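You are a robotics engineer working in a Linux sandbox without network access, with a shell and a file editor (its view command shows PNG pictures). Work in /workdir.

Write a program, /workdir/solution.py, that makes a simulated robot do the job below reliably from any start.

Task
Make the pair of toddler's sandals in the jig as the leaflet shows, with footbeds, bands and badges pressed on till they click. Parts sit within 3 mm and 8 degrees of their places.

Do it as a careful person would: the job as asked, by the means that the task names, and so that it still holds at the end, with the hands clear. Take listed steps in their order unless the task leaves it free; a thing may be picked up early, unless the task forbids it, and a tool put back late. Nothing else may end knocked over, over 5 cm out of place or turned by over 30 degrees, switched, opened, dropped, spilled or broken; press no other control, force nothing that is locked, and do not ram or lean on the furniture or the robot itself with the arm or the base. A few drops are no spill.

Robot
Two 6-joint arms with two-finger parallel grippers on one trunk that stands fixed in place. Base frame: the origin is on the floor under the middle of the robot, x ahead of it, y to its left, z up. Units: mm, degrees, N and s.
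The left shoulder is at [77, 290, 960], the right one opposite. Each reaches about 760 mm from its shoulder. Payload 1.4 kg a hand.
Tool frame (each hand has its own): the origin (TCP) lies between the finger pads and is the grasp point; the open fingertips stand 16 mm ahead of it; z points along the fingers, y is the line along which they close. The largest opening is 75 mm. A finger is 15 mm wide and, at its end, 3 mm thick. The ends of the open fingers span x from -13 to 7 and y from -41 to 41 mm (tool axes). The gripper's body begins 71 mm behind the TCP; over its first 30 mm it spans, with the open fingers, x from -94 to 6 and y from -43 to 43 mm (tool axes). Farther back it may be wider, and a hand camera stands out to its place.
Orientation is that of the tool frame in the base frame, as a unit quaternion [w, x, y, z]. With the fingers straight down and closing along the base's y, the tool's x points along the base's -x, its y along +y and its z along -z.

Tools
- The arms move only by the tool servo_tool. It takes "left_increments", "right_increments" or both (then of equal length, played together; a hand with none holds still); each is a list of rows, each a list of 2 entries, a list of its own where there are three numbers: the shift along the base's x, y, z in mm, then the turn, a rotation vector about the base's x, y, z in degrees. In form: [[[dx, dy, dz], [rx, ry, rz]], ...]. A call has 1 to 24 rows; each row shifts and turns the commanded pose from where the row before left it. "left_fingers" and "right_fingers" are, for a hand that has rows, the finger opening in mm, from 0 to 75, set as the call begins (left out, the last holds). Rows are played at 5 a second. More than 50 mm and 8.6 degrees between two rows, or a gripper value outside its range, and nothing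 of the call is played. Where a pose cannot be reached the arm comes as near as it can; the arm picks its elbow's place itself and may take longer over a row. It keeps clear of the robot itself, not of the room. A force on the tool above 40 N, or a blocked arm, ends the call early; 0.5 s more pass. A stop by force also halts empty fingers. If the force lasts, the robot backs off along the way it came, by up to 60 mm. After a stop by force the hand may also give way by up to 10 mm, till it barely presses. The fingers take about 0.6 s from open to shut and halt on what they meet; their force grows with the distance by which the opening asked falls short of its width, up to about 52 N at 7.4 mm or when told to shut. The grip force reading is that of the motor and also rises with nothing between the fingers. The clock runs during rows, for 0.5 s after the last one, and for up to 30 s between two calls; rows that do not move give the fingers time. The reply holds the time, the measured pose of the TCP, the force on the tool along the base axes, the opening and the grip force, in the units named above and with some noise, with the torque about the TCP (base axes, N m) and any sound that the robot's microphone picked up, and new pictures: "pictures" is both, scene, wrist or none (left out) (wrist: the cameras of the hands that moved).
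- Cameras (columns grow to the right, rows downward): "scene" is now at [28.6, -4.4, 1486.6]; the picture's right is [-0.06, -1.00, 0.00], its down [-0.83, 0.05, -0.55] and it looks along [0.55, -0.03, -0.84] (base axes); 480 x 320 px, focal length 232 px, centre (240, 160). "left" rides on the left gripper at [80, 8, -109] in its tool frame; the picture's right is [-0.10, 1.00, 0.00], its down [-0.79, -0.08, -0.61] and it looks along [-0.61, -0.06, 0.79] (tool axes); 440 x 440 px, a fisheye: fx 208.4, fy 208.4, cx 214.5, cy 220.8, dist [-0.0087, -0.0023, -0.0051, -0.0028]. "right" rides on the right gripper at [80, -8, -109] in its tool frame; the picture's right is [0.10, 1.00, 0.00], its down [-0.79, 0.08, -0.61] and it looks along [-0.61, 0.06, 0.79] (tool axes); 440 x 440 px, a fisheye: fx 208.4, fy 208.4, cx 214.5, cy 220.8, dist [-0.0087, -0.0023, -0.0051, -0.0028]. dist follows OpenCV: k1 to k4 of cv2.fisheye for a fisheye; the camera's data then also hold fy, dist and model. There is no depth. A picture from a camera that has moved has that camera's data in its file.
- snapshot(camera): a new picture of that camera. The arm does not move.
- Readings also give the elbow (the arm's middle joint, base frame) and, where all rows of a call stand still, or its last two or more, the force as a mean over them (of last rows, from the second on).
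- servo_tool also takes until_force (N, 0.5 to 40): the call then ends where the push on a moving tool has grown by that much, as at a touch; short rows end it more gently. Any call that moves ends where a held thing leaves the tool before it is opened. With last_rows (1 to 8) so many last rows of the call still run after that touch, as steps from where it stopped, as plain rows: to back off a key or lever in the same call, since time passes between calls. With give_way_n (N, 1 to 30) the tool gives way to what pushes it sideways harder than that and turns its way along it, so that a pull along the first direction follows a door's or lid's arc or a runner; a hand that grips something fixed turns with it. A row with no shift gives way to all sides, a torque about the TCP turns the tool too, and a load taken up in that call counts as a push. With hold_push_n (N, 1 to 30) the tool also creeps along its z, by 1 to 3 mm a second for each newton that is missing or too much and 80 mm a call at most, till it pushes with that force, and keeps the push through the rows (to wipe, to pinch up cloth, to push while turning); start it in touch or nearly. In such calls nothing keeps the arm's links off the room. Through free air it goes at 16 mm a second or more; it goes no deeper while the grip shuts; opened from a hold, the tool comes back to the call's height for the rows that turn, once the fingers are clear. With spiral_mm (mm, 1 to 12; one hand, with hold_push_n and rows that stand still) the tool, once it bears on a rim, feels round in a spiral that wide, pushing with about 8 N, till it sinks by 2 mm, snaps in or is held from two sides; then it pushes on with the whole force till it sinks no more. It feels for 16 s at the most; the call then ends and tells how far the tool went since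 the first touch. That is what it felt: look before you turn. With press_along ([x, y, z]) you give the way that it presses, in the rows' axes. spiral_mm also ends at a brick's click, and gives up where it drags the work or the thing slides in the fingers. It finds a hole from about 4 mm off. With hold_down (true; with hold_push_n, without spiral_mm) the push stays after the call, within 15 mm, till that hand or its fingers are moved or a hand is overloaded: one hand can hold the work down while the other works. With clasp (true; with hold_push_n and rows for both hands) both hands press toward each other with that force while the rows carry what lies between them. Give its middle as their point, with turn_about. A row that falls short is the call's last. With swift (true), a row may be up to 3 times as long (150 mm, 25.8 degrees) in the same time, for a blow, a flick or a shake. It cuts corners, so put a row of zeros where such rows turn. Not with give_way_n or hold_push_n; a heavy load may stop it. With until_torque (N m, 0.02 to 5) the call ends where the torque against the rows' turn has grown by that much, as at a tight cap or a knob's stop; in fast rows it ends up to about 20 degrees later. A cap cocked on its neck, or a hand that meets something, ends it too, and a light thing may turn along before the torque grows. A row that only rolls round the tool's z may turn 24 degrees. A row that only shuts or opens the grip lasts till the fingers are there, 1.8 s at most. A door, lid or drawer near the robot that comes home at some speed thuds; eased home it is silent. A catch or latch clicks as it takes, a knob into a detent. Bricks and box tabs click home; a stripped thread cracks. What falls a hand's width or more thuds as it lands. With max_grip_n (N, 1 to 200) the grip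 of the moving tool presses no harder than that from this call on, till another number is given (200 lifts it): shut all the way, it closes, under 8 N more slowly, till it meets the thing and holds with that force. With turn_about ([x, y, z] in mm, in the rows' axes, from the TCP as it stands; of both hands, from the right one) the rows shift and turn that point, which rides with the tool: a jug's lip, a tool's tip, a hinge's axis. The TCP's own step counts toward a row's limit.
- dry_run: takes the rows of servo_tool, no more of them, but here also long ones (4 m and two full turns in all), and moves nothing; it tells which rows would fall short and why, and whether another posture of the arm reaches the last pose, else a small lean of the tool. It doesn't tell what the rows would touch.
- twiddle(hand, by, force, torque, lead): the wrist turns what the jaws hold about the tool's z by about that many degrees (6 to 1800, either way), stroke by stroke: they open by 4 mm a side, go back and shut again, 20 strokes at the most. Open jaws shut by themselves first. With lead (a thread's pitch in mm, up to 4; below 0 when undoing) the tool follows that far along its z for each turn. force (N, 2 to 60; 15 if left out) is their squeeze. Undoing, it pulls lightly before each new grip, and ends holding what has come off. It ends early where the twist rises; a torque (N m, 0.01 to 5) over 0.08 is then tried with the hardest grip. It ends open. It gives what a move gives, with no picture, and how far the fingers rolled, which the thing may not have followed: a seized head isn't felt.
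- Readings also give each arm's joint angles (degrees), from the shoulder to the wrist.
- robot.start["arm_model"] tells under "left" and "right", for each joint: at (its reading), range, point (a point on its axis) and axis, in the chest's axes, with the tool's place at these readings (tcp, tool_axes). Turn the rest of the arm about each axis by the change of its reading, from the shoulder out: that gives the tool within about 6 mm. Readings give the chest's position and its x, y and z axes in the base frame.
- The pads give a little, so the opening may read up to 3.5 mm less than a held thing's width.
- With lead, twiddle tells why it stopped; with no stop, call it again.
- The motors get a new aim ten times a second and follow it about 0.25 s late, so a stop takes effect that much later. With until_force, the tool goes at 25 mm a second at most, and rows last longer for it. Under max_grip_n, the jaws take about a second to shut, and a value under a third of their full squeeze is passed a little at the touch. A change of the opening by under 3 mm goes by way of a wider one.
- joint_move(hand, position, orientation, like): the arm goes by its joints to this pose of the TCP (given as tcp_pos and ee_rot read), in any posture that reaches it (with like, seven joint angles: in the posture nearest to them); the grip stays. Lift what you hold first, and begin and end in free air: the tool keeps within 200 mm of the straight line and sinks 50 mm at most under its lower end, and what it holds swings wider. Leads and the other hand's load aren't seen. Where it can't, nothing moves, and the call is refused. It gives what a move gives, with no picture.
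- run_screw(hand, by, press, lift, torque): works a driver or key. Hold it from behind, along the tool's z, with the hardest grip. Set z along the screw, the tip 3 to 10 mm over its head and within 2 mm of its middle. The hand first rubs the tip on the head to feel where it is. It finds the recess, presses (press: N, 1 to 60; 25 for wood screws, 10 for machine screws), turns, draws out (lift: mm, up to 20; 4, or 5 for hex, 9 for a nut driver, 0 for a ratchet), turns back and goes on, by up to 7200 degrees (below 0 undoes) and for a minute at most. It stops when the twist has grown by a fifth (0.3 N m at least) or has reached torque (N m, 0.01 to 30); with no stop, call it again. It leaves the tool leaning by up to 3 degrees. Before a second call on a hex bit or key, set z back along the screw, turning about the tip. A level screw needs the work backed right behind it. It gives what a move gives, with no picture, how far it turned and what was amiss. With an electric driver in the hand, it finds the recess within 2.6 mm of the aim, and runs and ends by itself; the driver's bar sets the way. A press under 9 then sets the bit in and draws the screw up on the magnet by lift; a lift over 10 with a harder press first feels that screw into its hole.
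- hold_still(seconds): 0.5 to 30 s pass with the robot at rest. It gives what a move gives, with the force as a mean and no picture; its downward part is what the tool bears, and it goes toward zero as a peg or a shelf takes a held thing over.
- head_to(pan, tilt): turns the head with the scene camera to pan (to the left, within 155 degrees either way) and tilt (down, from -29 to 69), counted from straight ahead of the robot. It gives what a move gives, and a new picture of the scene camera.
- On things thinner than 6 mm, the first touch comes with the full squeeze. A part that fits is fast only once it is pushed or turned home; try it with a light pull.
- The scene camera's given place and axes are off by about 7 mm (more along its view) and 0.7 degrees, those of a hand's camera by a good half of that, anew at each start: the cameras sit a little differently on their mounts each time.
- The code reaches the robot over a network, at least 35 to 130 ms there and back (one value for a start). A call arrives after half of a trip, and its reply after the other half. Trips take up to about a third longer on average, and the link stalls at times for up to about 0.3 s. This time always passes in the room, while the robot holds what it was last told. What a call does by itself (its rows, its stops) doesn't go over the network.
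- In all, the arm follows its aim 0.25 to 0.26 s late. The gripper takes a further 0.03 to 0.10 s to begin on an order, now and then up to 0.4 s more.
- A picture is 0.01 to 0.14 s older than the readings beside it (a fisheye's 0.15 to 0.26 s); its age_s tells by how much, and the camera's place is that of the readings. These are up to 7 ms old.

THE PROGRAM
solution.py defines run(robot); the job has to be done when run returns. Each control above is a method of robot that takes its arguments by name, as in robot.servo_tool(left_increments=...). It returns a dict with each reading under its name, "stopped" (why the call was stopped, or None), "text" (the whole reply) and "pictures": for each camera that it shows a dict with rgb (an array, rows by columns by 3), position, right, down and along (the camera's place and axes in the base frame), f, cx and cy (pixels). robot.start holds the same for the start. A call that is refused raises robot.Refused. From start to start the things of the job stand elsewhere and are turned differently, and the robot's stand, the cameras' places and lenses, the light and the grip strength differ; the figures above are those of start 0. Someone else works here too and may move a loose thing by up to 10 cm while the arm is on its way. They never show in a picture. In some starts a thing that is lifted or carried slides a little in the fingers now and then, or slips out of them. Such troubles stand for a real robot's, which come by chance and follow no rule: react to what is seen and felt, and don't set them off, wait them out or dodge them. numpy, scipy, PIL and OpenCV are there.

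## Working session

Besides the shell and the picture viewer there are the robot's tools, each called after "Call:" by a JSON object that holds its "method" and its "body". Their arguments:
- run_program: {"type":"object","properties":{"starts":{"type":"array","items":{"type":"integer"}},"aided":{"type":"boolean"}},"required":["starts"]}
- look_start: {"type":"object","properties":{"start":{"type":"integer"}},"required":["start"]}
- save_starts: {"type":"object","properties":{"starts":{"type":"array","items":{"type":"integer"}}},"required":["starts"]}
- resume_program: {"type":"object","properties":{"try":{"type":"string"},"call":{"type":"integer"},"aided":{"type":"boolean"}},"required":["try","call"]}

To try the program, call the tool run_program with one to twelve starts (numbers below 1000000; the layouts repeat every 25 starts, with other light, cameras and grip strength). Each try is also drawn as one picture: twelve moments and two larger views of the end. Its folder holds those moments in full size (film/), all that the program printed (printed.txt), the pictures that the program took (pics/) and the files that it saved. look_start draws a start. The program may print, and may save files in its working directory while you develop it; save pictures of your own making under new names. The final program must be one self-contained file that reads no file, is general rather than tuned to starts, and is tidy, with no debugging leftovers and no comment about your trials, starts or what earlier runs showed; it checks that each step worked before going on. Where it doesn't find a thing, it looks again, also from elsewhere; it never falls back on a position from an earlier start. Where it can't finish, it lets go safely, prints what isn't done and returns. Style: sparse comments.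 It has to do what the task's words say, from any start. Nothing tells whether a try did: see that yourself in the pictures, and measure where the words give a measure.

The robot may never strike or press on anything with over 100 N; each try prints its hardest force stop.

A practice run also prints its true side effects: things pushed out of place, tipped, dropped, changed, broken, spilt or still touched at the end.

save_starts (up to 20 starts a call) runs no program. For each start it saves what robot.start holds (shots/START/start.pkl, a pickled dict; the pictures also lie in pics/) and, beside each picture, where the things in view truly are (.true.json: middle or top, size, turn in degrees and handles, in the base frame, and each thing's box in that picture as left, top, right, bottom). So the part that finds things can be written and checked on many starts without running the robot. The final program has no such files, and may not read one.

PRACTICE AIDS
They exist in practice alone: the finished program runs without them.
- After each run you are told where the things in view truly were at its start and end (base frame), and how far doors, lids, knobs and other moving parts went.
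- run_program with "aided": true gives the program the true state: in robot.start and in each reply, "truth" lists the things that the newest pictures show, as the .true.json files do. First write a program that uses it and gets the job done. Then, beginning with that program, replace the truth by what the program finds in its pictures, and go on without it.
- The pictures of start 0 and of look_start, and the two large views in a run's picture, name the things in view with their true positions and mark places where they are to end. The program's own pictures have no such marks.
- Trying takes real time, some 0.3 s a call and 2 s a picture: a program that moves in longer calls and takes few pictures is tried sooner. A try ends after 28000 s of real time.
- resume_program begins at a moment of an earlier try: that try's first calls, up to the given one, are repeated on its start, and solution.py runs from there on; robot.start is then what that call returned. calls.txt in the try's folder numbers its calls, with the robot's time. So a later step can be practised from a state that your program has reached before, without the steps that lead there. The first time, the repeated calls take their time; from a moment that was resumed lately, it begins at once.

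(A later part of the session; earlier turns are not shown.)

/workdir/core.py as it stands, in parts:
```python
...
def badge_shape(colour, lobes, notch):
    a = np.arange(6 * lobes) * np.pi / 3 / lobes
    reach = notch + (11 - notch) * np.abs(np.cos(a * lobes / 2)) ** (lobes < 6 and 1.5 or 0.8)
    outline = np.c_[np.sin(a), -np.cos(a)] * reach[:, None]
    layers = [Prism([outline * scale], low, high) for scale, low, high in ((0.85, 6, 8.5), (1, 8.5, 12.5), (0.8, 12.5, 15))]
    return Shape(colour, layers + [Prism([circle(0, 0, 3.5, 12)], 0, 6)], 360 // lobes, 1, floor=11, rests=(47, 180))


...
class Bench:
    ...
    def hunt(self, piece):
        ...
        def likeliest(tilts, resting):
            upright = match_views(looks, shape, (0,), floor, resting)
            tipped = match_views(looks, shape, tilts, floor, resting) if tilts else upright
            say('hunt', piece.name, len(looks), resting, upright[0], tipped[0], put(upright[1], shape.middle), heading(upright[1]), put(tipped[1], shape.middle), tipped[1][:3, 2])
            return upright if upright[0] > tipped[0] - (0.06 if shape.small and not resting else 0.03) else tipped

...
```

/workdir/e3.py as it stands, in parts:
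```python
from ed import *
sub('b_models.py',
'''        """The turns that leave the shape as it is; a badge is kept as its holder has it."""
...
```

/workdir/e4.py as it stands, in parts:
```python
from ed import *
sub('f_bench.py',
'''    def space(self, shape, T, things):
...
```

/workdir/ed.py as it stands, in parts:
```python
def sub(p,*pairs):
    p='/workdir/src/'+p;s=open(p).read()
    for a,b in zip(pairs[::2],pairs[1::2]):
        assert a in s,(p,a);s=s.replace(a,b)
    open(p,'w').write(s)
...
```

```bash
cd /workdir && python3 - <<'E'
from ed import *
sub('b_models.py','floor=11, rests=(47, 180))','floor=11, rests=(47, 90, 180))')
sub('f_bench.py',"(0.06 if shape.small and not resting else 0.03)","(0.06 if shape.small and not (resting or shape.floor) else 0.03)")
E
python3 build.py && cp core.py solution.py && cat src/c_vision.py | head -240 && sed -n 280,379p src/c_vision.py
```

```text
# ---------------------------------------------------------------- pictures

# hue, its half width, least and greatest saturation
COLOURS = {'teal': (150, 13, 0.13, 1), 'green': (106, 22, 0.07, 1), 'blue': (197, 12.5, 0.1, 1),
           'purple': (238, 24, 0.09, 1), 'red': (-36, 16, 0.14, 1), 'orange': (-8, 10, 0.25, 1),
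           'yellow': (23, 11, 0.15, 1), 'wood': (3, 14, 0.09, 0.42), 'table': (178, 22, 0.03, 0.22)}


def sample(image, pixels):
    grid = np.float32(pixels).reshape(-1, pixels.shape[-2], 2)
    values = cv2.remap(image, grid[..., 0], grid[..., 1], cv2.INTER_LINEAR)
    return values.reshape(pixels.shape[:-1] + image.shape[2:])


class View:
    """A picture with its lens, its colours balanced on a known grey."""

    def __init__(self, picture, grey):
        self.focal = np.array([picture['f'], picture.get('fy', picture['f'])])
        self.centre = np.array([picture['cx'], picture['cy']])
        self.dist = picture.get('dist')
        self.T = from_axes(picture['right'], picture['down'], picture['along'], picture['position'])
        self.image = cv2.GaussianBlur(np.float32(picture['rgb'] * grey.mean() / grey), (0, 0), 0.6)
        r, g, b = cv2.GaussianBlur(self.image, (0, 0), 0.6).transpose(2, 0, 1)
        warm, green = (r - b) / (r + g + b + 15), (2 * g - r - b) / (r + g + b + 15) / 1.73
        self.hue, self.saturation = np.degrees(np.arctan2(green, warm)), np.hypot(warm, green)
        self.light = self.image[..., 1]
        self.glare = ramp(cv2.GaussianBlur(np.float32(picture['rgb'][..., 0]), (0, 0), 0.8), 235, 253)
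        self.maps = {}
        table = self.light[self.like('table') > 0.9]
        self.level = np.percentile(table, 65) if len(table) > 2000 else 105.0

    def like(self, colour):
        """How much each pixel looks like a colour, from 0 to 1."""
        if colour not in self.maps:
            if colour == 'white':
                like = ramp(self.image.min(axis=2), min(self.level, 200), min(1.35 * self.level, 232))
                like *= ramp(self.saturation, 0.1, 0.06)
            elif colour == 'rim':
                like = ramp(self.image[..., 0] / self.level, 1.5, 1.0) * ramp(self.saturation, 0.16, 0.09)
            elif colour == 'dark':
                like = ramp(self.image.max(axis=2) / self.level, 1.15, 0.85) * ramp(self.saturation, 0.11, 0.05)
            else:
                hue, width, low, high = COLOURS[colour]
                # Where the red channel clips, a colour is paler and more yellow.
                spill = 6 * self.glare * (colour == 'orange')
                hue, width, low = hue + 7 * self.glare + spill, width + spill, low * (1 - 0.32 * self.glare)
                like = (ramp(np.abs(wrap(self.hue - hue)), width + 3, width - 3) * ramp(self.light, 8, 20)
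                        * ramp(self.saturation, 0.75 * low, 1.25 * low) * ramp(self.saturation, 1.1 * high, 0.9 * high))
            self.maps[colour] = np.float32(like)
        return self.maps[colour]

    def stretch(self, angle):
        return 1 + angle ** 2 * np.polyval(self.dist[::-1], np.minimum(angle, 1.4) ** 2)

    def project(self, points):
        X = put(inv(self.T), points)
        off = size(X[..., :2]) + 1e-9
        angle = np.arctan2(off, X[..., 2])
        return X[..., :2] * (angle * self.stretch(angle) / off)[..., None] * self.focal + self.centre

    def rays(self, pixels):
        m = (np.asarray(pixels, float) - self.centre) / self.focal
        if self.dist is None:
            return unit(np.concatenate([m, np.ones_like(m[..., :1])], axis=-1)) @ self.T[:3, :3].T
        angle = size(m)
        for _ in range(5):
            angle = size(m) / self.stretch(angle)
        X = np.concatenate([unit(m) * np.sin(angle)[..., None], np.cos(angle)[..., None]], axis=-1)
        return X @ self.T[:3, :3].T

    def on_level(self, pixels, z):
        rays = self.rays(pixels)
        return self.T[:3, 3] + rays * ((z - self.T[2, 3]) / np.minimum(rays[..., 2], -1e-3))[..., None]

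    def shows(self, pixels, margin=8):
        inside = np.all((pixels > margin) & (pixels < np.array(self.light.shape[::-1]) - 1 - margin), axis=-1)
        return inside if self.dist is None else inside & (size(pixels - self.centre) < 226 - margin)

    def blobs(self, colour, ignore=()):
        mask = cv2.morphologyEx(np.uint8(self.like(colour) > 0.5), cv2.MORPH_CLOSE, np.ones((3, 3)))
        mask[mask > 0] = ~hidden(self.T[:3, 3], self.rays(np.argwhere(mask)[:, ::-1]), np.inf, ignore)
        count, labels, stats, _ = cv2.connectedComponentsWithStats(mask)
        for k in range(1, count):
            if stats[k, cv2.CC_STAT_AREA] >= 12:
                blob = np.uint8(labels == k)
                if colour in ('green', 'red'):
                    cv2.fillConvexPoly(blob, cv2.convexHull(cv2.findNonZero(blob)), 1)
                yield blob > 0 if colour in ('teal', 'orange') else ndimage.binary_fill_holes(blob)

    def normals(self, points, directions, outward_hint):
        pixels = self.project(points)
        along = unit(self.project(points + 0.05 * directions) - pixels)
        normals = np.c_[-along[:, 1], along[:, 0]]
        return pixels, normals * np.sign(dot(normals, self.project(points + 0.05 * outward_hint) - pixels))[:, None]

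    def seek_edges(self, pixels, normals, reach, colour, by_shade):
        """Along each normal, the nearest clear step from the colour to another (or from light to dark)."""
        t = np.arange(-reach - 3, reach + 3.01, 0.5)
        line = pixels[:, None] + normals[:, None] * t[:, None]
        side = np.c_[-normals[:, 1], normals[:, 0]][:, None]
        rgb = sum(sample(self.image, line + k * side) for k in (-1, 0, 1)) / 3
        like, table = (sum(sample(self.like(c), line + k * side) for k in (-1, 0, 1)) / 3 for c in (colour, 'table'))
        step = size(rgb[:, 8:-4] - rgb[:, 4:-8])
        inner, outer = rgb[:, 2:-10, 1], rgb[:, 10:-2, 1]
        shade = ramp((inner - outer) / (inner + 5), 0, 0.16)
        fits = np.where(by_shade[:, None], shade * like[:, 1:-11], like[:, 1:-11] - like[:, 11:-1])
        if colour == 'wood':
            fits *= table[:, 12:]
        elif colour not in ('rim', 'dark'):
            # Shadow and gloss take a face's colour away; there any clear edge will do.
            plain = ramp(step / (np.minimum(inner, outer) + 15), 0.08, 0.16) * (1 - like[:, 11:-1])
            fits = np.maximum(fits, 0.36 * np.where(by_shade[:, None], shade, plain) * (1 - table[:, 1:-11] * table[:, 11:-1]))
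        peak = np.zeros(step.shape, bool)
        peak[:, 1:-1] = (step[:, 1:-1] >= step[:, :-2]) & (step[:, 1:-1] > step[:, 2:])
        score = np.where(peak & (fits > 0.3), fits * np.sqrt(step) * np.exp(-0.5 * (t[6:-6] / reach) ** 2), 0)
        rows, best = np.arange(len(pixels)), np.clip(score.argmax(axis=1), 1, step.shape[1] - 2)
        a, b, c = (step[rows, best + k] for k in (-1, 0, 1))
        return t[6:-6][best] + 0.25 * (a - c) / np.minimum(a - 2 * b + c, -1e-6), score[rows, best] > 0


def hidden(eye, rays, limit, solids):
    mask = np.zeros(len(rays), bool)
    for solid, T in solids:
        mask |= solid.blocks(T, eye, rays, limit)
    return mask


def visible_edges(view, shape, T, solids):
    """Edge samples of a shape at T that the view shows clear of the other solids."""
    eye, rows = put(inv(T), view.T[:3, 3]), shape.samples
    rays = rows[:, :3] - eye
    top, wall = dot(rows[:, 6:9], rays) < 0, dot(rows[:, 9:12], rays) < 0
    wall_pixels = -dot(rows[:, 9:12], rays) * shape.height * view.focal[0] / dot(rays, rays)
    inner = top & ((rows[:, 12] == MARK) | ((rows[:, 12] == CREASE) & (wall_pixels > 4)))
    keep = inner | ((top != wall) & (rows[:, 12] != MARK))
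    if shape.small:
        # A top face that is seen edge-on mirrors what lies behind it.
        keep &= (rows[:, 8] < 0.99) | (np.abs(unit(rays)[:, 2]) > 0.22)
    rows, rays, inner = rows[keep], rays[keep], inner[keep]
    out = unit(np.cross(rows[:, 3:6], rays))
    out *= np.sign(dot(out, rows[:, 9:12] + rows[:, 6:9] * ~inner[:, None]))[:, None]
    R, eye = T[:3, :3].T, view.T[:3, 3]
    points, rays, out, directions = put(T, rows[:, :3]), rays @ R, out @ R, rows[:, 3:6] @ R
    pixel = size(rays) / view.focal[0]
    aside = out * pixel[:, None]
    keep = view.shows(view.project(points)) & (size(rays) < np.where((rows[:, 12] == MARK) | (shape.colour == 'rim'), 230, 520))
    keep &= inner | ~(shape.blocks(T, eye, rays + 1.2 * aside) | shape.blocks(T, eye, rays + 3 * aside))
    for k in (-3, 3):
        keep[keep] = ~hidden(eye, (rays + k * aside)[keep], 0.97, solids)
    length = rows[:, 13] * size(np.cross(directions, unit(rays))) / pixel
    weight = np.minimum(length / 2.5, 1) * np.where(rows[:, 12] == MARK, 0.3, 1)
    return rows[keep, :3], rows[keep, 3:6], out[keep] @ R.T, inner[keep], weight[keep]


def finger_edges(width):
    rows = []
    for a, b in zip(FINGER, FINGER[1:]):
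        for side in (1, -1):
            ends = (np.array([a, b]) + (0, width / 2, 0)) * (1, side, 1)
            middle = np.array([0, side * (width / 2 + 5), -22])
            rows += [np.r_[p, unit(ends[1] - ends[0]), unit(p - middle)] for p in spread(*ends, 2.5)]
    rows = np.array(rows)
    return rows[:, :3], rows[:, 3:6], rows[:, 6:], np.zeros(len(rows), bool), np.ones(len(rows))


def climb(score, start, moves, steps):
    """Pattern search for the highest score."""
    best, p = score(start), start
    for step in steps:
        for move in np.vstack([np.diag(moves), -np.diag(moves)]) * step:
            trial = score(p + move)
            if trial > best:
                best, p = trial, p + move
    return best, p


def overlap(a, b):
    return (a & b).sum() / max((a | b).sum(), 1)


class Silhouette:
    """A colour blob on a coarse grid, less what the hand hides, and how far each ray gets among the things."""

    def __init__(self, view, blob, hand, things=()):
        x, y, w, h = cv2.boundingRect(np.uint8(blob))
        pad, stride = max(w, h) // 2 + 4, max(1, max(w, h) // 26)
        grid = np.mgrid[x - pad:x + w + pad:stride, y - pad:y + h + pad:stride].reshape(2, -1).T
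        grid, self.eye = grid[view.shows(grid, 2)], view.T[:3, 3]
        self.grid = grid[~hidden(self.eye, view.rays(grid), np.inf, hand)]
        self.rays, self.seen = view.rays(self.grid), blob[self.grid[:, 1], self.grid[:, 0]]
        self.depth = np.full(len(self.rays), 2048.0)
        for step in 2.0 ** np.arange(10, -2, -1):
            self.depth -= step * hidden(self.eye, self.rays, self.depth - step, things)

    def cover(self, shape, T):
        return shape.blocks(T, self.eye, self.rays, self.depth)

    def line(self, mask):
        return self.eye, unit(self.rays[mask].mean(axis=0))


def match_blob(view, blob, shape, floor, solids):
    """Best overlap of a colour blob with a shape that stands on a level, and the pose that gives it."""
    look, level = Silhouette(view, blob, solids), floor + shape.middle[2] - shape.corners[:, 2].min()
    if look.seen.sum() < 8:
        return 0.0, EYE

    def placed(p):
        return at(p[0], p[1], level, p[2]) @ pose(-shape.middle)

    def centre(mask):
        return view.on_level(look.grid[mask].mean(axis=0), level)[:2]

    def score(p):
        return overlap(look.cover(shape, placed(p)), look.seen)

    guesses = [np.r_[centre(look.seen), yaw] for yaw in range(0, shape.period or 1, 15)]
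    for p in guesses * 2:
        mask = look.cover(shape, placed(p))
        if mask.any():
            p[:2] += centre(look.seen) - centre(mask)
    moves = (shape.radius / 80 + 0.2, shape.radius / 80 + 0.2, bool(shape.period))
    best, p = max((climb(score, p, moves, (4, 4, 4, 2, 2, 1, 1)) for p in sorted(guesses, key=score)[-2:]),
                  key=lambda item: item[0])
    return best, placed(p)


def meeting(lines):
    """Where lines of sight meet; for a single one, a little above the bench."""
    A = np.diag([0, 0, 0.004])
    b = A @ (0, 0, TABLE + 20)
    for eye, ray in lines:
        off_ray = np.eye(3) - np.outer(ray, ray)
        A, b = A + off_ray, b + off_ray @ eye
    return np.linalg.solve(A, b)


def match_views(looks, shape, tilts, floor, resting):
    """Best overlap of silhouettes from several sides with a shape, and the pose that gives it.
# ---------------------------------------------------------------- estimation

class Belief:
    """Mean and covariance of all unknowns."""

    def __init__(self):
        self.x, self.P = np.zeros(0), np.zeros((0, 0))

    def add(self, sigma, mean=0.0):
        cells = np.arange(len(sigma)) + len(self.x)
        self.x, self.P = np.pad(self.x, (0, len(sigma))), np.pad(self.P, (0, len(sigma)))
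        self.reset(cells, sigma, mean)
        return cells

    def reset(self, cells, sigma, mean=0.0):
        self.fade(cells, 0.0, sigma)
        self.x[cells] = mean

    def fade(self, cells, keep, sigma):
        """Let the cells drift towards fresh noise of that size."""
        self.x[cells] *= keep
        self.P[cells] *= keep
        self.P[:, cells] *= keep
        self.loosen(cells, np.multiply(sigma, np.sqrt(1 - keep ** 2)))

    def save(self):
        return self.x.copy(), self.P.copy()

    def restore(self, saved):
        self.x, self.P = saved[0].copy(), saved[1].copy()

    def loosen(self, cells, sigma):
        """Add noise: a sigma for each cell, or rows that are ways in which the cells move together."""
        ways = np.diag(sigma) if np.ndim(sigma) == 1 else sigma
        self.P[np.ix_(cells, cells)] += ways.T @ ways

    def measure(self, function, sigma):
        """Take in that the function of the unknowns is zero."""
        value = function(self.x)
        slope = np.array([function(self.x + 1e-4 * e) - value for e in np.eye(len(self.x))]) / 1e-4
        gain = self.P @ slope / (slope @ self.P @ slope + sigma ** 2)
        self.x, self.P = self.x - gain * value, self.P - np.outer(gain, slope @ self.P)

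    def twists(self, function, cells):
        """Derivative of a pose by the cells, as twists (turn, shift) about the world's origin."""
        back, J = inv(function(self.x)), np.zeros((6, len(self.x)))
        for cell in cells:
            x = self.x.copy()
            x[cell] += 1e-4
            D = function(x) @ back
            J[:, cell] = np.r_[D[2, 1], D[0, 2], D[1, 0], D[:3, 3]] / 1e-4
        return J


class Part:
    """A thing with a pose in the world or, while held, in a hand."""

    def __init__(self, belief, name, shape, T=None):
        self.belief, self.name, self.shape, self.base = belief, name, shape, T
        self.cells = belief.add(np.zeros(6))
        self.holder = self.share = self.extent = None
        self.done = False

    def locate(self, T, sigma, holder=None):
        self.base, self.holder, self.share = T, holder, None
        self.belief.reset(self.cells, sigma)

    def local(self, x=None):
        pivot = PINCH if self.holder else self.base[:3, 3]
        return nudge(pose(pivot), (self.belief.x if x is None else x)[self.cells]) @ pose(-pivot) @ self.base

    def pose(self, x=None):
        return self.holder.tool(x) @ self.local(x) if self.holder else self.local(x)

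    def centre(self):
        return put(self.pose(), self.shape.middle)

    def twists(self):
        return self.belief.twists(self.pose, np.r_[self.cells, self.holder.cells] if self.holder else self.cells)


def edge_terms(view, colour, blur, T, edges, reach):
    """Information about a thing's twist from its edges, and the share of them found in place."""
    points, directions, out, by_shade, weight = edges
    if len(points) < 4:
        return np.zeros((6, 6)), np.zeros(6), None
    points = put(T, points)
    pixels, normals = view.normals(points, directions @ T[:3, :3].T, out @ T[:3, :3].T)
    offset, found = view.seek_edges(pixels, normals, reach, colour, by_shade)
    slope = np.stack([dot(view.project(points + 0.01 * e) - pixels, normals) / 0.01 for e in np.eye(3)], axis=1)
    # The last two unknowns take up how much blur widens outlines and shaded edges.
    A = np.c_[np.cross(points, slope), slope, ~by_shade, by_shade]
    trust = weight * found / (1 + (offset / max(0.6, reach / 4)) ** 2) / (0.3 + 0.08 * reach) ** 2
    trust /= (1 + (size(points - view.T[:3, 3]) / 260) ** 4) * (6 if colour == 'rim' else 1)
    H, b = A.T @ (A * trust[:, None]), A.T @ (trust * offset)
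    share = H[:6, 6:] @ np.linalg.inv(H[6:, 6:] + np.diag([1 / blur ** 2, 10.0]))
    agree = weight @ (found & (np.abs(offset) < 1.3)) / weight.sum() if weight.sum() > 5 else None
    return H[:6, :6] - share @ H[6:, :6], b[:6] - share @ b[6:], agree
```

Call:
{"method": "run_program", "body": {"starts": [251,257,261,262,263,264,265,266,267,268,271,273]}}

```text
start 251: the program ran to its end; ended at 394 s after 196 calls; force stops 1, the hardest at 40 N; side effects: none; picture: runs/035_start251/film.png
truly, at the start (base frame, mm): left sandal sole middle [513.0, 429.0, 752.0], turned 102.0 degrees; heel cushion middle [443.0, 563.0, 748.0], turned 20.0 degrees; squeaker middle [637.0, 397.0, 748.0], turned -105.0 degrees; light module middle [679.0, 683.0, 748.0], turned 120.0 degrees; right sandal sole middle [504.0, 45.0, 752.0], turned -90.0 degrees; heel cushion middle [389.0, -223.0, 748.0], turned 87.0 degrees; squeaker middle [588.0, 118.0, 748.0], turned -4.0 degrees; light module middle [361.0, 35.0, 748.0], turned -86.0 degrees; left sandal footbed middle [600.0, 555.0, 747.0], turned -86.0 degrees; orange low sandal band middle [315.0, 561.0, 763.0], turned 150.0 degrees; teal high sandal band middle [293.0, 390.0, 769.0], turned -54.0 degrees; yellow star badge middle [315.0, 219.0, 759.0], turned -90.0 degrees; right sandal footbed middle [408.0, -87.0, 747.0], turned -102.0 degrees; teal low sandal band middle [325.0, 116.0, 763.0], turned -51.0 degrees; orange high sandal band middle [650.0, -54.0, 769.0], turned -56.0 degrees; purple flower badge middle [315.0, 280.0, 759.0], turned -90.0 degrees
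truly, at the end (base frame, mm): left sandal sole middle [492.0, 312.0, 764.0], turned -90.0 degrees; heel cushion middle [443.0, 563.0, 748.0], turned 20.0 degrees; light module middle [679.0, 683.0, 748.0], turned 120.0 degrees; right sandal sole middle [492.0, 188.0, 764.0], turned -90.0 degrees; heel cushion middle [389.0, -223.0, 748.0], turned 87.0 degrees; light module middle [361.0, 35.0, 748.0], turned -86.0 degrees; left sandal footbed middle [600.0, 555.0, 747.0], turned -86.0 degrees; orange low sandal band middle [315.0, 561.0, 763.0], turned 150.0 degrees; teal high sandal band middle [293.0, 390.0, 769.0], turned -54.0 degrees; right sandal footbed middle [408.0, -87.0, 747.0], turned -102.0 degrees; teal low sandal band middle [325.0, 116.0, 763.0], turned -51.0 degrees; orange high sandal band middle [650.0, -54.0, 769.0], turned -56.0 degrees; spare sealer arm middle [300.0, -662.0, 776.0], turned -90.0 degrees; timer module middle [327.0, -400.0, 757.0], turned -90.0 degrees; insulating bar middle [390.0, -660.0, 765.0], turned -90.0 degrees; sealer handle middle [330.0, -300.0, 751.0], turned -90.0 degrees
51 739.6191949 ] 26.41 [-29.45323864  81.6177801   41.36283618  -1.55858651  89.05618008
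 -88.87684726]
confirm left light module 0.84 [688.37020362 683.80365765 747.57741747] tint (np.float64(1.0), np.float32(0.83824193))
dragged [ 2.7  1.6 -2.4] 753.64
hunt left light module 4 False 0.75 0.74 [684.00963833 680.64326886 750.24146644] 25.0 [682.20831569 679.51376029 752.47003522] [0.12343405 0.03333572 0.9917927 ]
hunt left light module 4 True 0.76 0.72 [687.45463105 682.75515184 747.7       ] 28.0 [683.61022318 680.37888675 750.8       ] [9.06307787e-01 4.22618262e-01 6.12323400e-17]
confirm left light module 0.79 [686.71938313 682.06029053 746.57691298] tint (np.float64(1.0), np.float32(0.96585786))
the left light module is out of reach
confirm left light module 0.84 [687.30151413 682.76951709 746.64851784] tint (np.float64(1.0), np.float32(0.93935287))
the left light module is out of reach
confirm left light module 0.91 [687.77208831 682.83941943 746.58057163] tint (np.float64(1.0), np.float32(0.9680681))
the left light module is out of reach
confirm left light module 0.9 [687.98034791 682.84312745 746.70527693] tint (np.float64(1.0), np.float32(0.9718175))
the left light module is out of reach
confirm left light module 0.96 [687.95538707 682.84319148 746.72984208] tint (np.float64(1.0), np.float32(0.93593085))
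the left light module is out of reach
confirm left light module 0.89 [687.85127973 682.71822126 746.73931321] tint (np.float64(1.0), np.float32(0.9266121))
the left light module is out of reach
confirm left light module 0.9 [687.90194265 682.73040651 746.7837212 ] tint (np.float64(1.0), np.float32(0.94259834))
the left light module is out of reach
no camera gets a view of that place
no camera gets a view of that place
no camera gets a view of that place
no camera gets a view of that place
no camera gets a view of that place
no camera gets a view of that place
no camera gets a view of that place
no camera gets a view of that place
no camera gets a view of that place
no camera gets a view of that place
no camera gets a view of that place
no camera gets a view of that place
no camera gets a view of that place
no camera gets a view of that place
no camera gets a view of that place
that step keeps failing
Not fitted: left light module, left squeaker, left heel cushion, right light module, right squeaker, right heel cushion, left footbed, right footbed, left low band, right low band, left high band, right high band, left star badge, right flower badge

start 257: the program ran to its end; ended at 1059 s after 532 calls; force stops 0; side effects: none; picture: runs/035_start257/film.png
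truly, at the start (base frame, mm): left sandal sole middle [206.0, 135.0, 752.0], turned 8.0 degrees; heel cushion middle [255.0, 284.0, 748.0], turned -93.0 degrees; squeaker middle [416.0, 252.0, 748.0], turned -61.0 degrees; light module middle [344.0, 71.0, 748.0], turned -38.0 degrees; right sandal sole middle [345.0, -291.0, 752.0], turned 97.0 degrees; heel cushion middle [489.0, -499.0, 748.0], turned -88.0 degrees; squeaker middle [584.0, -438.0, 748.0], turned -9.0 degrees; light module middle [533.0, -353.0, 748.0], turned -83.0 degrees; left sandal footbed middle [388.0, 155.0, 747.0], turned 98.0 degrees; orange low sandal band middle [537.0, -57.0, 763.0], turned 83.0 degrees; teal high sandal band middle [240.0, 355.0, 769.0], turned 124.0 degrees; yellow star badge middle [215.0, -131.0, 759.0], turned -90.0 degrees; right sandal footbed middle [342.0, -428.0, 747.0], turned -84.0 degrees; teal low sandal band middle [223.0, -542.0, 763.0], turned 139.0 degrees; orange high sandal band middle [202.0, -267.0, 769.0], turned -59.0 degrees; purple flower badge middle [215.0, -70.0, 759.0], turned -90.0 degrees
truly, at the end (base frame, mm): left sandal sole middle [391.0, -39.0, 764.0], turned -90.0 degrees; right sandal sole middle [392.0, -163.0, 764.0], turned -90.0 degrees; left sandal footbed middle [391.0, -39.0, 777.0], turned -90.0 degrees; orange low sandal band middle [426.0, -38.0, 796.0], turned 90.0 degrees; teal high sandal band middle [382.0, -39.0, 802.0], turned 90.0 degrees; yellow star badge middle [383.0, -39.0, 832.0], turned -17.0 degrees; right sandal footbed middle [392.0, -163.0, 777.0], turned -90.0 degrees; teal low sandal band middle [427.0, -162.0, 796.0], turned -90.0 degrees; orange high sandal band middle [383.0, -163.0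, 802.0], turned -90.0 degrees; purple flower badge middle [383.0, -163.0, 832.0], turned -90.0 degrees; sealer handle middle [230.0, -650.0, 751.0], turned -90.0 degrees; clamp strip middle [390.0, -627.0, 753.0], turned 0.0 degrees; timer module middle [227.0, -750.0, 757.0], turned -90.0 degrees; clamp strip middle [390.0, -675.0, 753.0], turned 0.0 degrees; glass cloth cover middle [390.0, -745.0, 749.0], turned 0.0 degrees
t low band': 0.42, 'left high band': 0.88, 'right high band': 0.98} [-0.11544493 -0.27531585  0.40647604  0.15231673  0.06542819 -0.05244537]
pressed left star badge [47.9661774  48.27358786 62.0014327  57.79364627 90.09089191 -0.65675442] [-0.2  0.6  1. ] 1
watch {'jig': 0.92, 'rim': None, 'left footbed': 0.97, 'right footbed': 0.89, 'left low band': 0.75, 'right low band': 0.94, 'left high band': 0.91, 'right high band': 0.94} [ 0.38643441  0.29919811  0.16945333  0.16541795 -0.0112861   0.02815184]
refit left star badge 0.89 None [ 0.0901584  -0.10811842  0.04622165  0.00190838  0.00267517 -0.02965099]
inspect left star badge 0.89 0.17 [ 0.10282117 -0.1206283   0.04995342  0.00245196  0.00360858 -0.03126858]
plan right flower badge right -14 22.0 5 False
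confirm right flower badge 0.89 [216.84426444 -72.44485144 758.49486886] tint (np.float64(1.0), np.float32(0.94632494))
touch 1.5
confirm right flower badge 0.8 [216.37265128 -72.07252572 758.48479903] tint (np.float64(1.0), np.float32(0.94989306))
grip 21.0 22.0 [-0.81136265  0.11889946  0.70205371  0.09334833  0.14640751  0.05612909]
refit right flower badge 0.95 None [-0.69551645 -0.01615147 -0.4205416   0.0106625   0.14021637  0.01087052]
watch {'jig': 0.98, 'rim': None, 'left footbed': 0.92, 'right footbed': 1.0, 'left low band': 0.75, 'right low band': 0.8, 'left high band': 0.91, 'right high band': 0.97} [ 1.20682219  0.16129736 -0.579935    0.09012735 -0.10740305 -0.10415252]
refit right flower badge 0.93 None [-0.69896733 -0.01657581 -0.42274876  0.01083769  0.1399133   0.01048128]
watch {'jig': 0.98, 'rim': None, 'left footbed': 0.94, 'right footbed': 1.0, 'left low band': 0.65, 'right low band': 0.06, 'left high band': 0.95, 'right high band': 1.0} [ 1.02107541  0.57077699 -0.47449077 -0.00645704 -0.00340723 -0.03716435]
   near 0 [ 0.20194337 -0.51448914  8.17830879 -0.32113763 -0.01873715 -0.02448242]
   miss [ 0.37260672 -0.35439233  0.23523178 -0.10579388  0.20412193 -0.17167921] 0.28 [-4.5 -1.5  0.5] 1 0.79
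watch {'jig': 0.97, 'rim': None, 'left footbed': 0.92, 'right footbed': 1.0, 'left low band': 0.8, 'right low band': 0.52, 'left high band': 0.94, 'right high band': 0.99} [ 0.95336864  0.31466453 -1.01287365 -0.1554025   0.05901227 -0.10599768]
refit right flower badge 0.97 None [-0.05490839  0.02022471 -0.02787511  0.00393905  0.02316532 -0.03136739]
inspect right flower badge 0.97 0.07 [-0.05504835  0.02086888 -0.02919654  0.00403398  0.0238261  -0.03173917]
Both sandals are made.

start 261: the program ran to its end; ended at 1587 s after 705 calls; force stops 0; side effects: none; picture: runs/035_start261/film.png
truly, at the start (base frame, mm): left sandal sole middle [577.0, 197.0, 752.0], turned 88.0 degrees; heel cushion middle [348.0, 77.0, 748.0], turned 175.0 degrees; squeaker middle [489.0, 403.0, 748.0], turned -141.0 degrees; light module middle [560.0, 447.0, 748.0], turned -83.0 degrees; right sandal sole middle [432.0, -189.0, 752.0], turned 103.0 degrees; heel cushion middle [417.0, -465.0, 748.0], turned -42.0 degrees; squeaker middle [553.0, -392.0, 748.0], turned -96.0 degrees; light module middle [731.0, -330.0, 748.0], turned 90.0 degrees; left sandal footbed middle [516.0, 315.0, 747.0], turned -88.0 degrees; orange low sandal band middle [349.0, 383.0, 763.0], turned -159.0 degrees; teal high sandal band middle [419.0, 201.0, 769.0], turned -67.0 degrees; yellow star badge middle [365.0, -31.0, 759.0], turned -90.0 degrees; right sandal footbed middle [533.0, -304.0, 747.0], turned -91.0 degrees; teal low sandal band middle [326.0, -329.0, 763.0], turned 81.0 degrees; orange high sandal band middle [717.0, -391.0, 769.0], turned -156.0 degrees; purple flower badge middle [365.0, 30.0, 759.0], turned -90.0 degrees
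truly, at the end (base frame, mm): left sandal sole middle [541.0, 61.0, 764.0], turned -90.0 degrees; right sandal sole middle [542.0, -62.0, 764.0], turned -90.0 degrees; left sandal footbed middle [541.0, 61.0, 777.0], turned -90.0 degrees; orange low sandal band middle [575.0, 61.0, 796.0], turned 90.0 degrees; teal high sandal band middle [531.0, 61.0, 802.0], turned -91.0 degrees; yellow star badge middle [531.0, 60.0, 832.0], turned -91.0 degrees; right sandal footbed middle [542.0, -62.0, 777.0], turned -90.0 degrees; teal low sandal band middle [576.0, -62.0, 796.0], turned 89.0 degrees; orange high sandal band middle [532.0, -61.0, 802.0], turned -90.0 degrees; purple flower badge middle [532.0, -61.0, 832.0], turned -91.0 degrees; sealer handle middle [380.0, -550.0, 751.0], turned -90.0 degrees; timer module middle [377.0, -650.0, 757.0], turned -90.0 degrees; clamp strip middle [540.0, -527.0, 753.0], turned 0.0 degrees; clamp strip middle [540.0, -575.0, 753.0], turned 0.0 degrees; glass cloth cover middle [540.0, -645.0, 749.0], turned 0.0 degrees
0.13477408 -0.08624633  0.18173352]
   near 0 [-0.46737012 -0.86346208  7.27449937 -0.14856063  0.02641825 -0.05003531]
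   miss [-0.06872066 -0.49935113  0.68792205 -0.11293357 -0.09398842  0.05796694] 0.71 [-3.2  1.7 -0.4] 1 0.93
watch {'jig': 0.58, 'rim': None, 'left footbed': 0.7, 'right footbed': 0.82, 'left low band': 0.82, 'right low band': 0.79, 'left high band': 0.92, 'right high band': 0.95} [-0.06254974  0.54649209 -1.09075058  0.13601122  0.00648411  0.16877035]
refit left star badge 0.85 None [ 0.05762312  0.1416671  -0.04065543 -0.01096712  0.00052481 -0.08261129]
inspect left star badge 0.85 0.19 [ 0.06117772  0.15442788 -0.04423331 -0.01183217  0.00089074 -0.08350062]
plan right flower badge right 20 22.0 5 False
confirm right flower badge 0.81 [375.9113453   42.1496537  758.49063443] tint (np.float64(1.0), np.float32(0.9100495))
touch 2.13
confirm right flower badge 0.73 [376.22663088  42.25780889 758.46387952] tint (np.float64(1.0), np.float32(0.92269653))
grip 20.3 22.0 [ 0.58510375  0.79119139 -0.01466506 -0.16159538 -0.20473256 -0.21616324]
refit right flower badge 0.78 None [-0.25221333  0.00570091 -0.12643247 -0.08685871 -0.39757465 -0.04873435]
watch {'jig': 0.97, 'rim': 0.58, 'left footbed': 0.92, 'right footbed': 0.71, 'left low band': 1.0, 'right low band': 0.85, 'left high band': 0.86, 'right high band': 0.93} [ 0.52737655 -0.86780756  0.1590504  -0.21641607  0.06274643 -0.05304841]
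refit right flower badge 0.85 None [-0.25671495  0.00389065 -0.12903805 -0.08659733 -0.39743533 -0.04964806]
watch {'jig': 0.94, 'rim': 0.62, 'left footbed': 0.91, 'right footbed': 0.63, 'left low band': 0.98, 'right low band': 0.81, 'left high band': 0.86, 'right high band': 0.99} [ 0.91437016 -1.16778524  0.73635552 -0.20509545 -0.01197701 -0.07860394]
   near 0 [-0.37892144  0.33393507  9.16104392 -0.08739967  0.19189269  0.32531228]
   miss [-0.04089409 -0.20226882  0.83458887 -0.15270943 -0.08788261  0.15747801] 0.87 [-1.7 -1.3  1.5] 1 2.2
watch {'jig': 0.97, 'rim': 0.62, 'left footbed': 0.84, 'right footbed': 0.67, 'left low band': 0.73, 'right low band': 0.85, 'left high band': 0.93, 'right high band': 0.93} [ 4.48567733e-01 -1.46304125e+00 -2.16164091e-01 -1.54465912e-01
 -9.83839887e-04 -4.20668676e-02]
refit right flower badge 0.82 None [-0.20176953 -0.42339207 -0.30847138  0.00863072  0.00304198 -0.20491255]
inspect right flower badge 0.82 0.64 [-0.22948674 -0.45837164 -0.31919771  0.01220046 -0.00145726 -0.21148596]
Both sandals are made.

start 262: the program ran to its end; ended at 923 s after 551 calls; force stops 0; side effects: none; picture: runs/035_start262/film.png
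truly, at the start (base frame, mm): left sandal sole middle [515.0, 138.0, 752.0], turned -92.0 degrees; heel cushion middle [646.0, 335.0, 748.0], turned 46.0 degrees; squeaker middle [317.0, 369.0, 748.0], turned 131.0 degrees; light module middle [654.0, 282.0, 748.0], turned -42.0 degrees; right sandal sole middle [468.0, -253.0, 752.0], turned 86.0 degrees; heel cushion middle [588.0, -478.0, 748.0], turned 38.0 degrees; squeaker middle [562.0, -433.0, 748.0], turned -156.0 degrees; light module middle [606.0, -283.0, 748.0], turned 29.0 degrees; left sandal footbed middle [464.0, 284.0, 747.0], turned -95.0 degrees; orange low sandal band middle [300.0, 248.0, 763.0], turned -128.0 degrees; teal high sandal band middle [536.0, 384.0, 769.0], turned 108.0 degrees; yellow star badge middle [315.0, -81.0, 759.0], turned -90.0 degrees; right sandal footbed middle [511.0, -353.0, 747.0], turned -90.0 degrees; teal low sandal band middle [314.0, -200.0, 763.0], turned 48.0 degrees; orange high sandal band middle [307.0, -357.0, 769.0], turned -35.0 degrees; purple flower badge middle [315.0, -20.0, 759.0], turned -90.0 degrees
truly, at the end (base frame, mm): left sandal sole middle [492.0, 12.0, 764.0], turned -90.0 degrees; right sandal sole middle [492.0, -112.0, 764.0], turned -90.0 degrees; left sandal footbed middle [492.0, 12.0, 777.0], turned -90.0 degrees; orange low sandal band middle [526.0, 12.0, 796.0], turned -89.0 degrees; teal high sandal band middle [482.0, 12.0, 802.0], turned 90.0 degrees; yellow star badge middle [482.0, 11.0, 832.0], turned -89.0 degrees; right sandal footbed middle [492.0, -112.0, 777.0], turned -91.0 degrees; teal low sandal band middle [526.0, -113.0, 796.0], turned 89.0 degrees; orange high sandal band middle [482.0, -112.0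, 802.0], turned -91.0 degrees; purple flower badge middle [482.0, -112.0, 832.0], turned -92.0 degrees; sealer handle middle [330.0, -600.0, 751.0], turned -90.0 degrees; timer module middle [327.0, -700.0, 757.0], turned -90.0 degrees; clamp strip middle [490.0, -577.0, 753.0], turned 0.0 degrees; clamp strip middle [490.0, -625.0, 753.0], turned 0.0 degrees; glass cloth cover middle [490.0, -695.0, 749.0], turned 0.0 degrees
267928 -0.01132126 -0.30459298 -0.17534126]
   near 0 [-6.83512129e-02 -4.77156034e-02  8.25190704e+00  1.96944320e-03
  1.21907500e-01  9.44049633e-02]
   miss [ 0.44456437 -0.13842992 -0.14363597  0.17735139 -0.29904784  0.21330294] -0.08 [4.7 2.9 3.2] 1 1.27
watch {'jig': 0.99, 'rim': 0.86, 'left footbed': 0.88, 'right footbed': 0.92, 'left low band': 0.87, 'right low band': 0.97, 'left high band': 0.98, 'right high band': 1.0} [-0.17602055 -0.07019058 -0.43702929  0.01951053 -0.19157136 -0.18510257]
refit left star badge 0.89 None [ 0.10796452  0.07374863  0.10524224 -0.00194855 -0.01644651 -0.06205534]
inspect left star badge 0.89 0.18 [ 0.11176061  0.08033169  0.10865749 -0.00202197 -0.01629553 -0.06253403]
plan right flower badge right 12 22.0 5 False
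confirm right flower badge 0.92 [320.40382891 -18.01263202 758.49260957] tint (np.float64(1.0), np.float32(0.913496))
touch 1.68
confirm right flower badge 0.77 [320.62416466 -18.86139484 758.46823572] tint (np.float64(1.0), np.float32(0.90637106))
grip 20.3 22.0 [ 0.61605458 -0.60919496  1.05801259 -0.14851242  0.08721188 -0.151223  ]
refit right flower badge 0.79 None [-0.15588643  0.01931892 -0.07837179 -0.07416118 -0.21108704  0.04639917]
watch {'jig': 0.98, 'rim': 0.6, 'left footbed': 0.85, 'right footbed': 0.83, 'left low band': 1.0, 'right low band': 0.8, 'left high band': 0.87, 'right high band': 0.98} [ 0.17150996 -0.70958412 -0.27161697 -0.0859547  -0.08080913 -0.02998778]
refit right flower badge 0.73 None [-0.15259393  0.01904352 -0.07596882 -0.07418674 -0.21024526  0.0461878 ]
watch {'jig': 0.93, 'rim': 0.7, 'left footbed': 0.8, 'right footbed': 0.82, 'left low band': 0.97, 'right low band': 0.8, 'left high band': 0.81, 'right high band': 0.99} [ 0.42064063 -0.94199171 -0.01349047 -0.07655147 -0.15821129 -0.12003065]
   near 0 [-0.44569191  0.08269556  8.13600337  0.04653683  0.07822268 -0.07467001]
   miss [-0.18504279 -0.26759186  0.7346097  -0.05117081  0.03296937 -0.02506415] 0.75 [-0.6  0.5  1.7] 1 1.1
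watch {'jig': 0.98, 'rim': 0.68, 'left footbed': 0.87, 'right footbed': 0.85, 'left low band': 0.95, 'right low band': 0.82, 'left high band': None, 'right high band': 0.98} [-0.13692928 -1.30449534 -0.55895334 -0.10420727  0.00310671  0.01571421]
refit right flower badge 0.77 None [-0.07437907 -0.35561659 -0.20641831  0.02328975  0.00434368 -0.15476222]
inspect right flower badge 0.77 0.49 [-0.08852961 -0.38786571 -0.21908317  0.02705224  0.00286756 -0.15764532]
Both sandals are made.

start 263: the program ran to its end; ended at 777 s after 443 calls; force stops 0; side effects: none; picture: runs/035_start263/film.png
truly, at the start (base frame, mm): left sandal sole middle [571.0, 123.0, 752.0], turned 84.0 degrees; heel cushion middle [407.0, 327.0, 748.0], turned 106.0 degrees; squeaker middle [425.0, 405.0, 748.0], turned -37.0 degrees; light module middle [302.0, 322.0, 748.0], turned -80.0 degrees; right sandal sole middle [560.0, -212.0, 752.0], turned -85.0 degrees; heel cushion middle [418.0, -411.0, 748.0], turned -23.0 degrees; squeaker middle [478.0, -406.0, 748.0], turned 33.0 degrees; light module middle [366.0, -414.0, 748.0], turned 32.0 degrees; left sandal footbed middle [574.0, 266.0, 747.0], turned -73.0 degrees; orange low sandal band middle [523.0, 375.0, 763.0], turned 164.0 degrees; teal high sandal band middle [275.0, 390.0, 769.0], turned -96.0 degrees; yellow star badge middle [315.0, -81.0, 759.0], turned -90.0 degrees; right sandal footbed middle [540.0, -325.0, 747.0], turned -84.0 degrees; teal low sandal band middle [301.0, -223.0, 763.0], turned -4.0 degrees; orange high sandal band middle [381.0, -334.0, 769.0], turned 66.0 degrees; purple flower badge middle [315.0, -20.0, 759.0], turned -90.0 degrees
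truly, at the end (base frame, mm): left sandal sole middle [492.0, 12.0, 764.0], turned -90.0 degrees; right sandal sole middle [492.0, -111.0, 764.0], turned -90.0 degrees; left sandal footbed middle [492.0, 12.0, 777.0], turned -90.0 degrees; orange low sandal band middle [527.0, 12.0, 796.0], turned 89.0 degrees; teal high sandal band middle [483.0, 12.0, 802.0], turned -91.0 degrees; yellow star badge middle [483.0, 11.0, 832.0], turned -90.0 degrees; right sandal footbed middle [492.0, -111.0, 777.0], turned -90.0 degrees; teal low sandal band middle [526.0, -111.0, 796.0], turned -90.0 degrees; orange high sandal band middle [482.0, -111.0, 802.0], turned 90.0 degrees; purple flower badge middle [482.0, -111.0, 832.0], turned -89.0 degrees; sealer handle middle [330.0, -600.0, 751.0], turned -90.0 degrees; timer module middle [327.0, -700.0, 757.0], turned -90.0 degrees; clamp strip middle [490.0, -577.0, 753.0], turned 0.0 degrees; clamp strip middle [490.0, -625.0, 753.0], turned 0.0 degrees; glass cloth cover middle [490.0, -695.0, 749.0], turned 0.0 degrees
igh band': 0.94, 'right high band': 0.79} [ 0.39820717 -0.69906074 -0.45040195  0.06314611 -0.06230965  0.07691152]
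pressed left star badge [32.287862   50.4359351  61.1899644  50.6227917  87.48497106 -1.23389831] [-4.2  3.2 -0.2] 1
watch {'jig': 0.95, 'rim': None, 'left footbed': 0.98, 'right footbed': 0.87, 'left low band': 0.96, 'right low band': 0.88, 'left high band': 0.87, 'right high band': 0.77} [ 0.69596024 -0.12917183 -1.44761609  0.11811201 -0.04056108  0.09750145]
refit left star badge 0.97 None [ 0.05972213  0.32792004 -0.09925888 -0.01508801 -0.00503837  0.04444423]
inspect left star badge 0.97 0.39 [ 0.05432108  0.35696436 -0.10974103 -0.01775018 -0.00555681  0.04632589]
plan right flower badge right 12 22.0 5 False
confirm right flower badge 0.9 [331.43790731 -31.3450693  758.49186593] tint (np.float64(1.0), np.float32(0.9263532))
touch 1.83
confirm right flower badge 0.83 [331.8020146  -32.17112958 758.48581204] tint (np.float64(1.0), np.float32(0.91173124))
grip 20.7 22.0 [-0.2751107   0.00573559  0.54206772  0.00280128 -0.08378579 -0.14089211]
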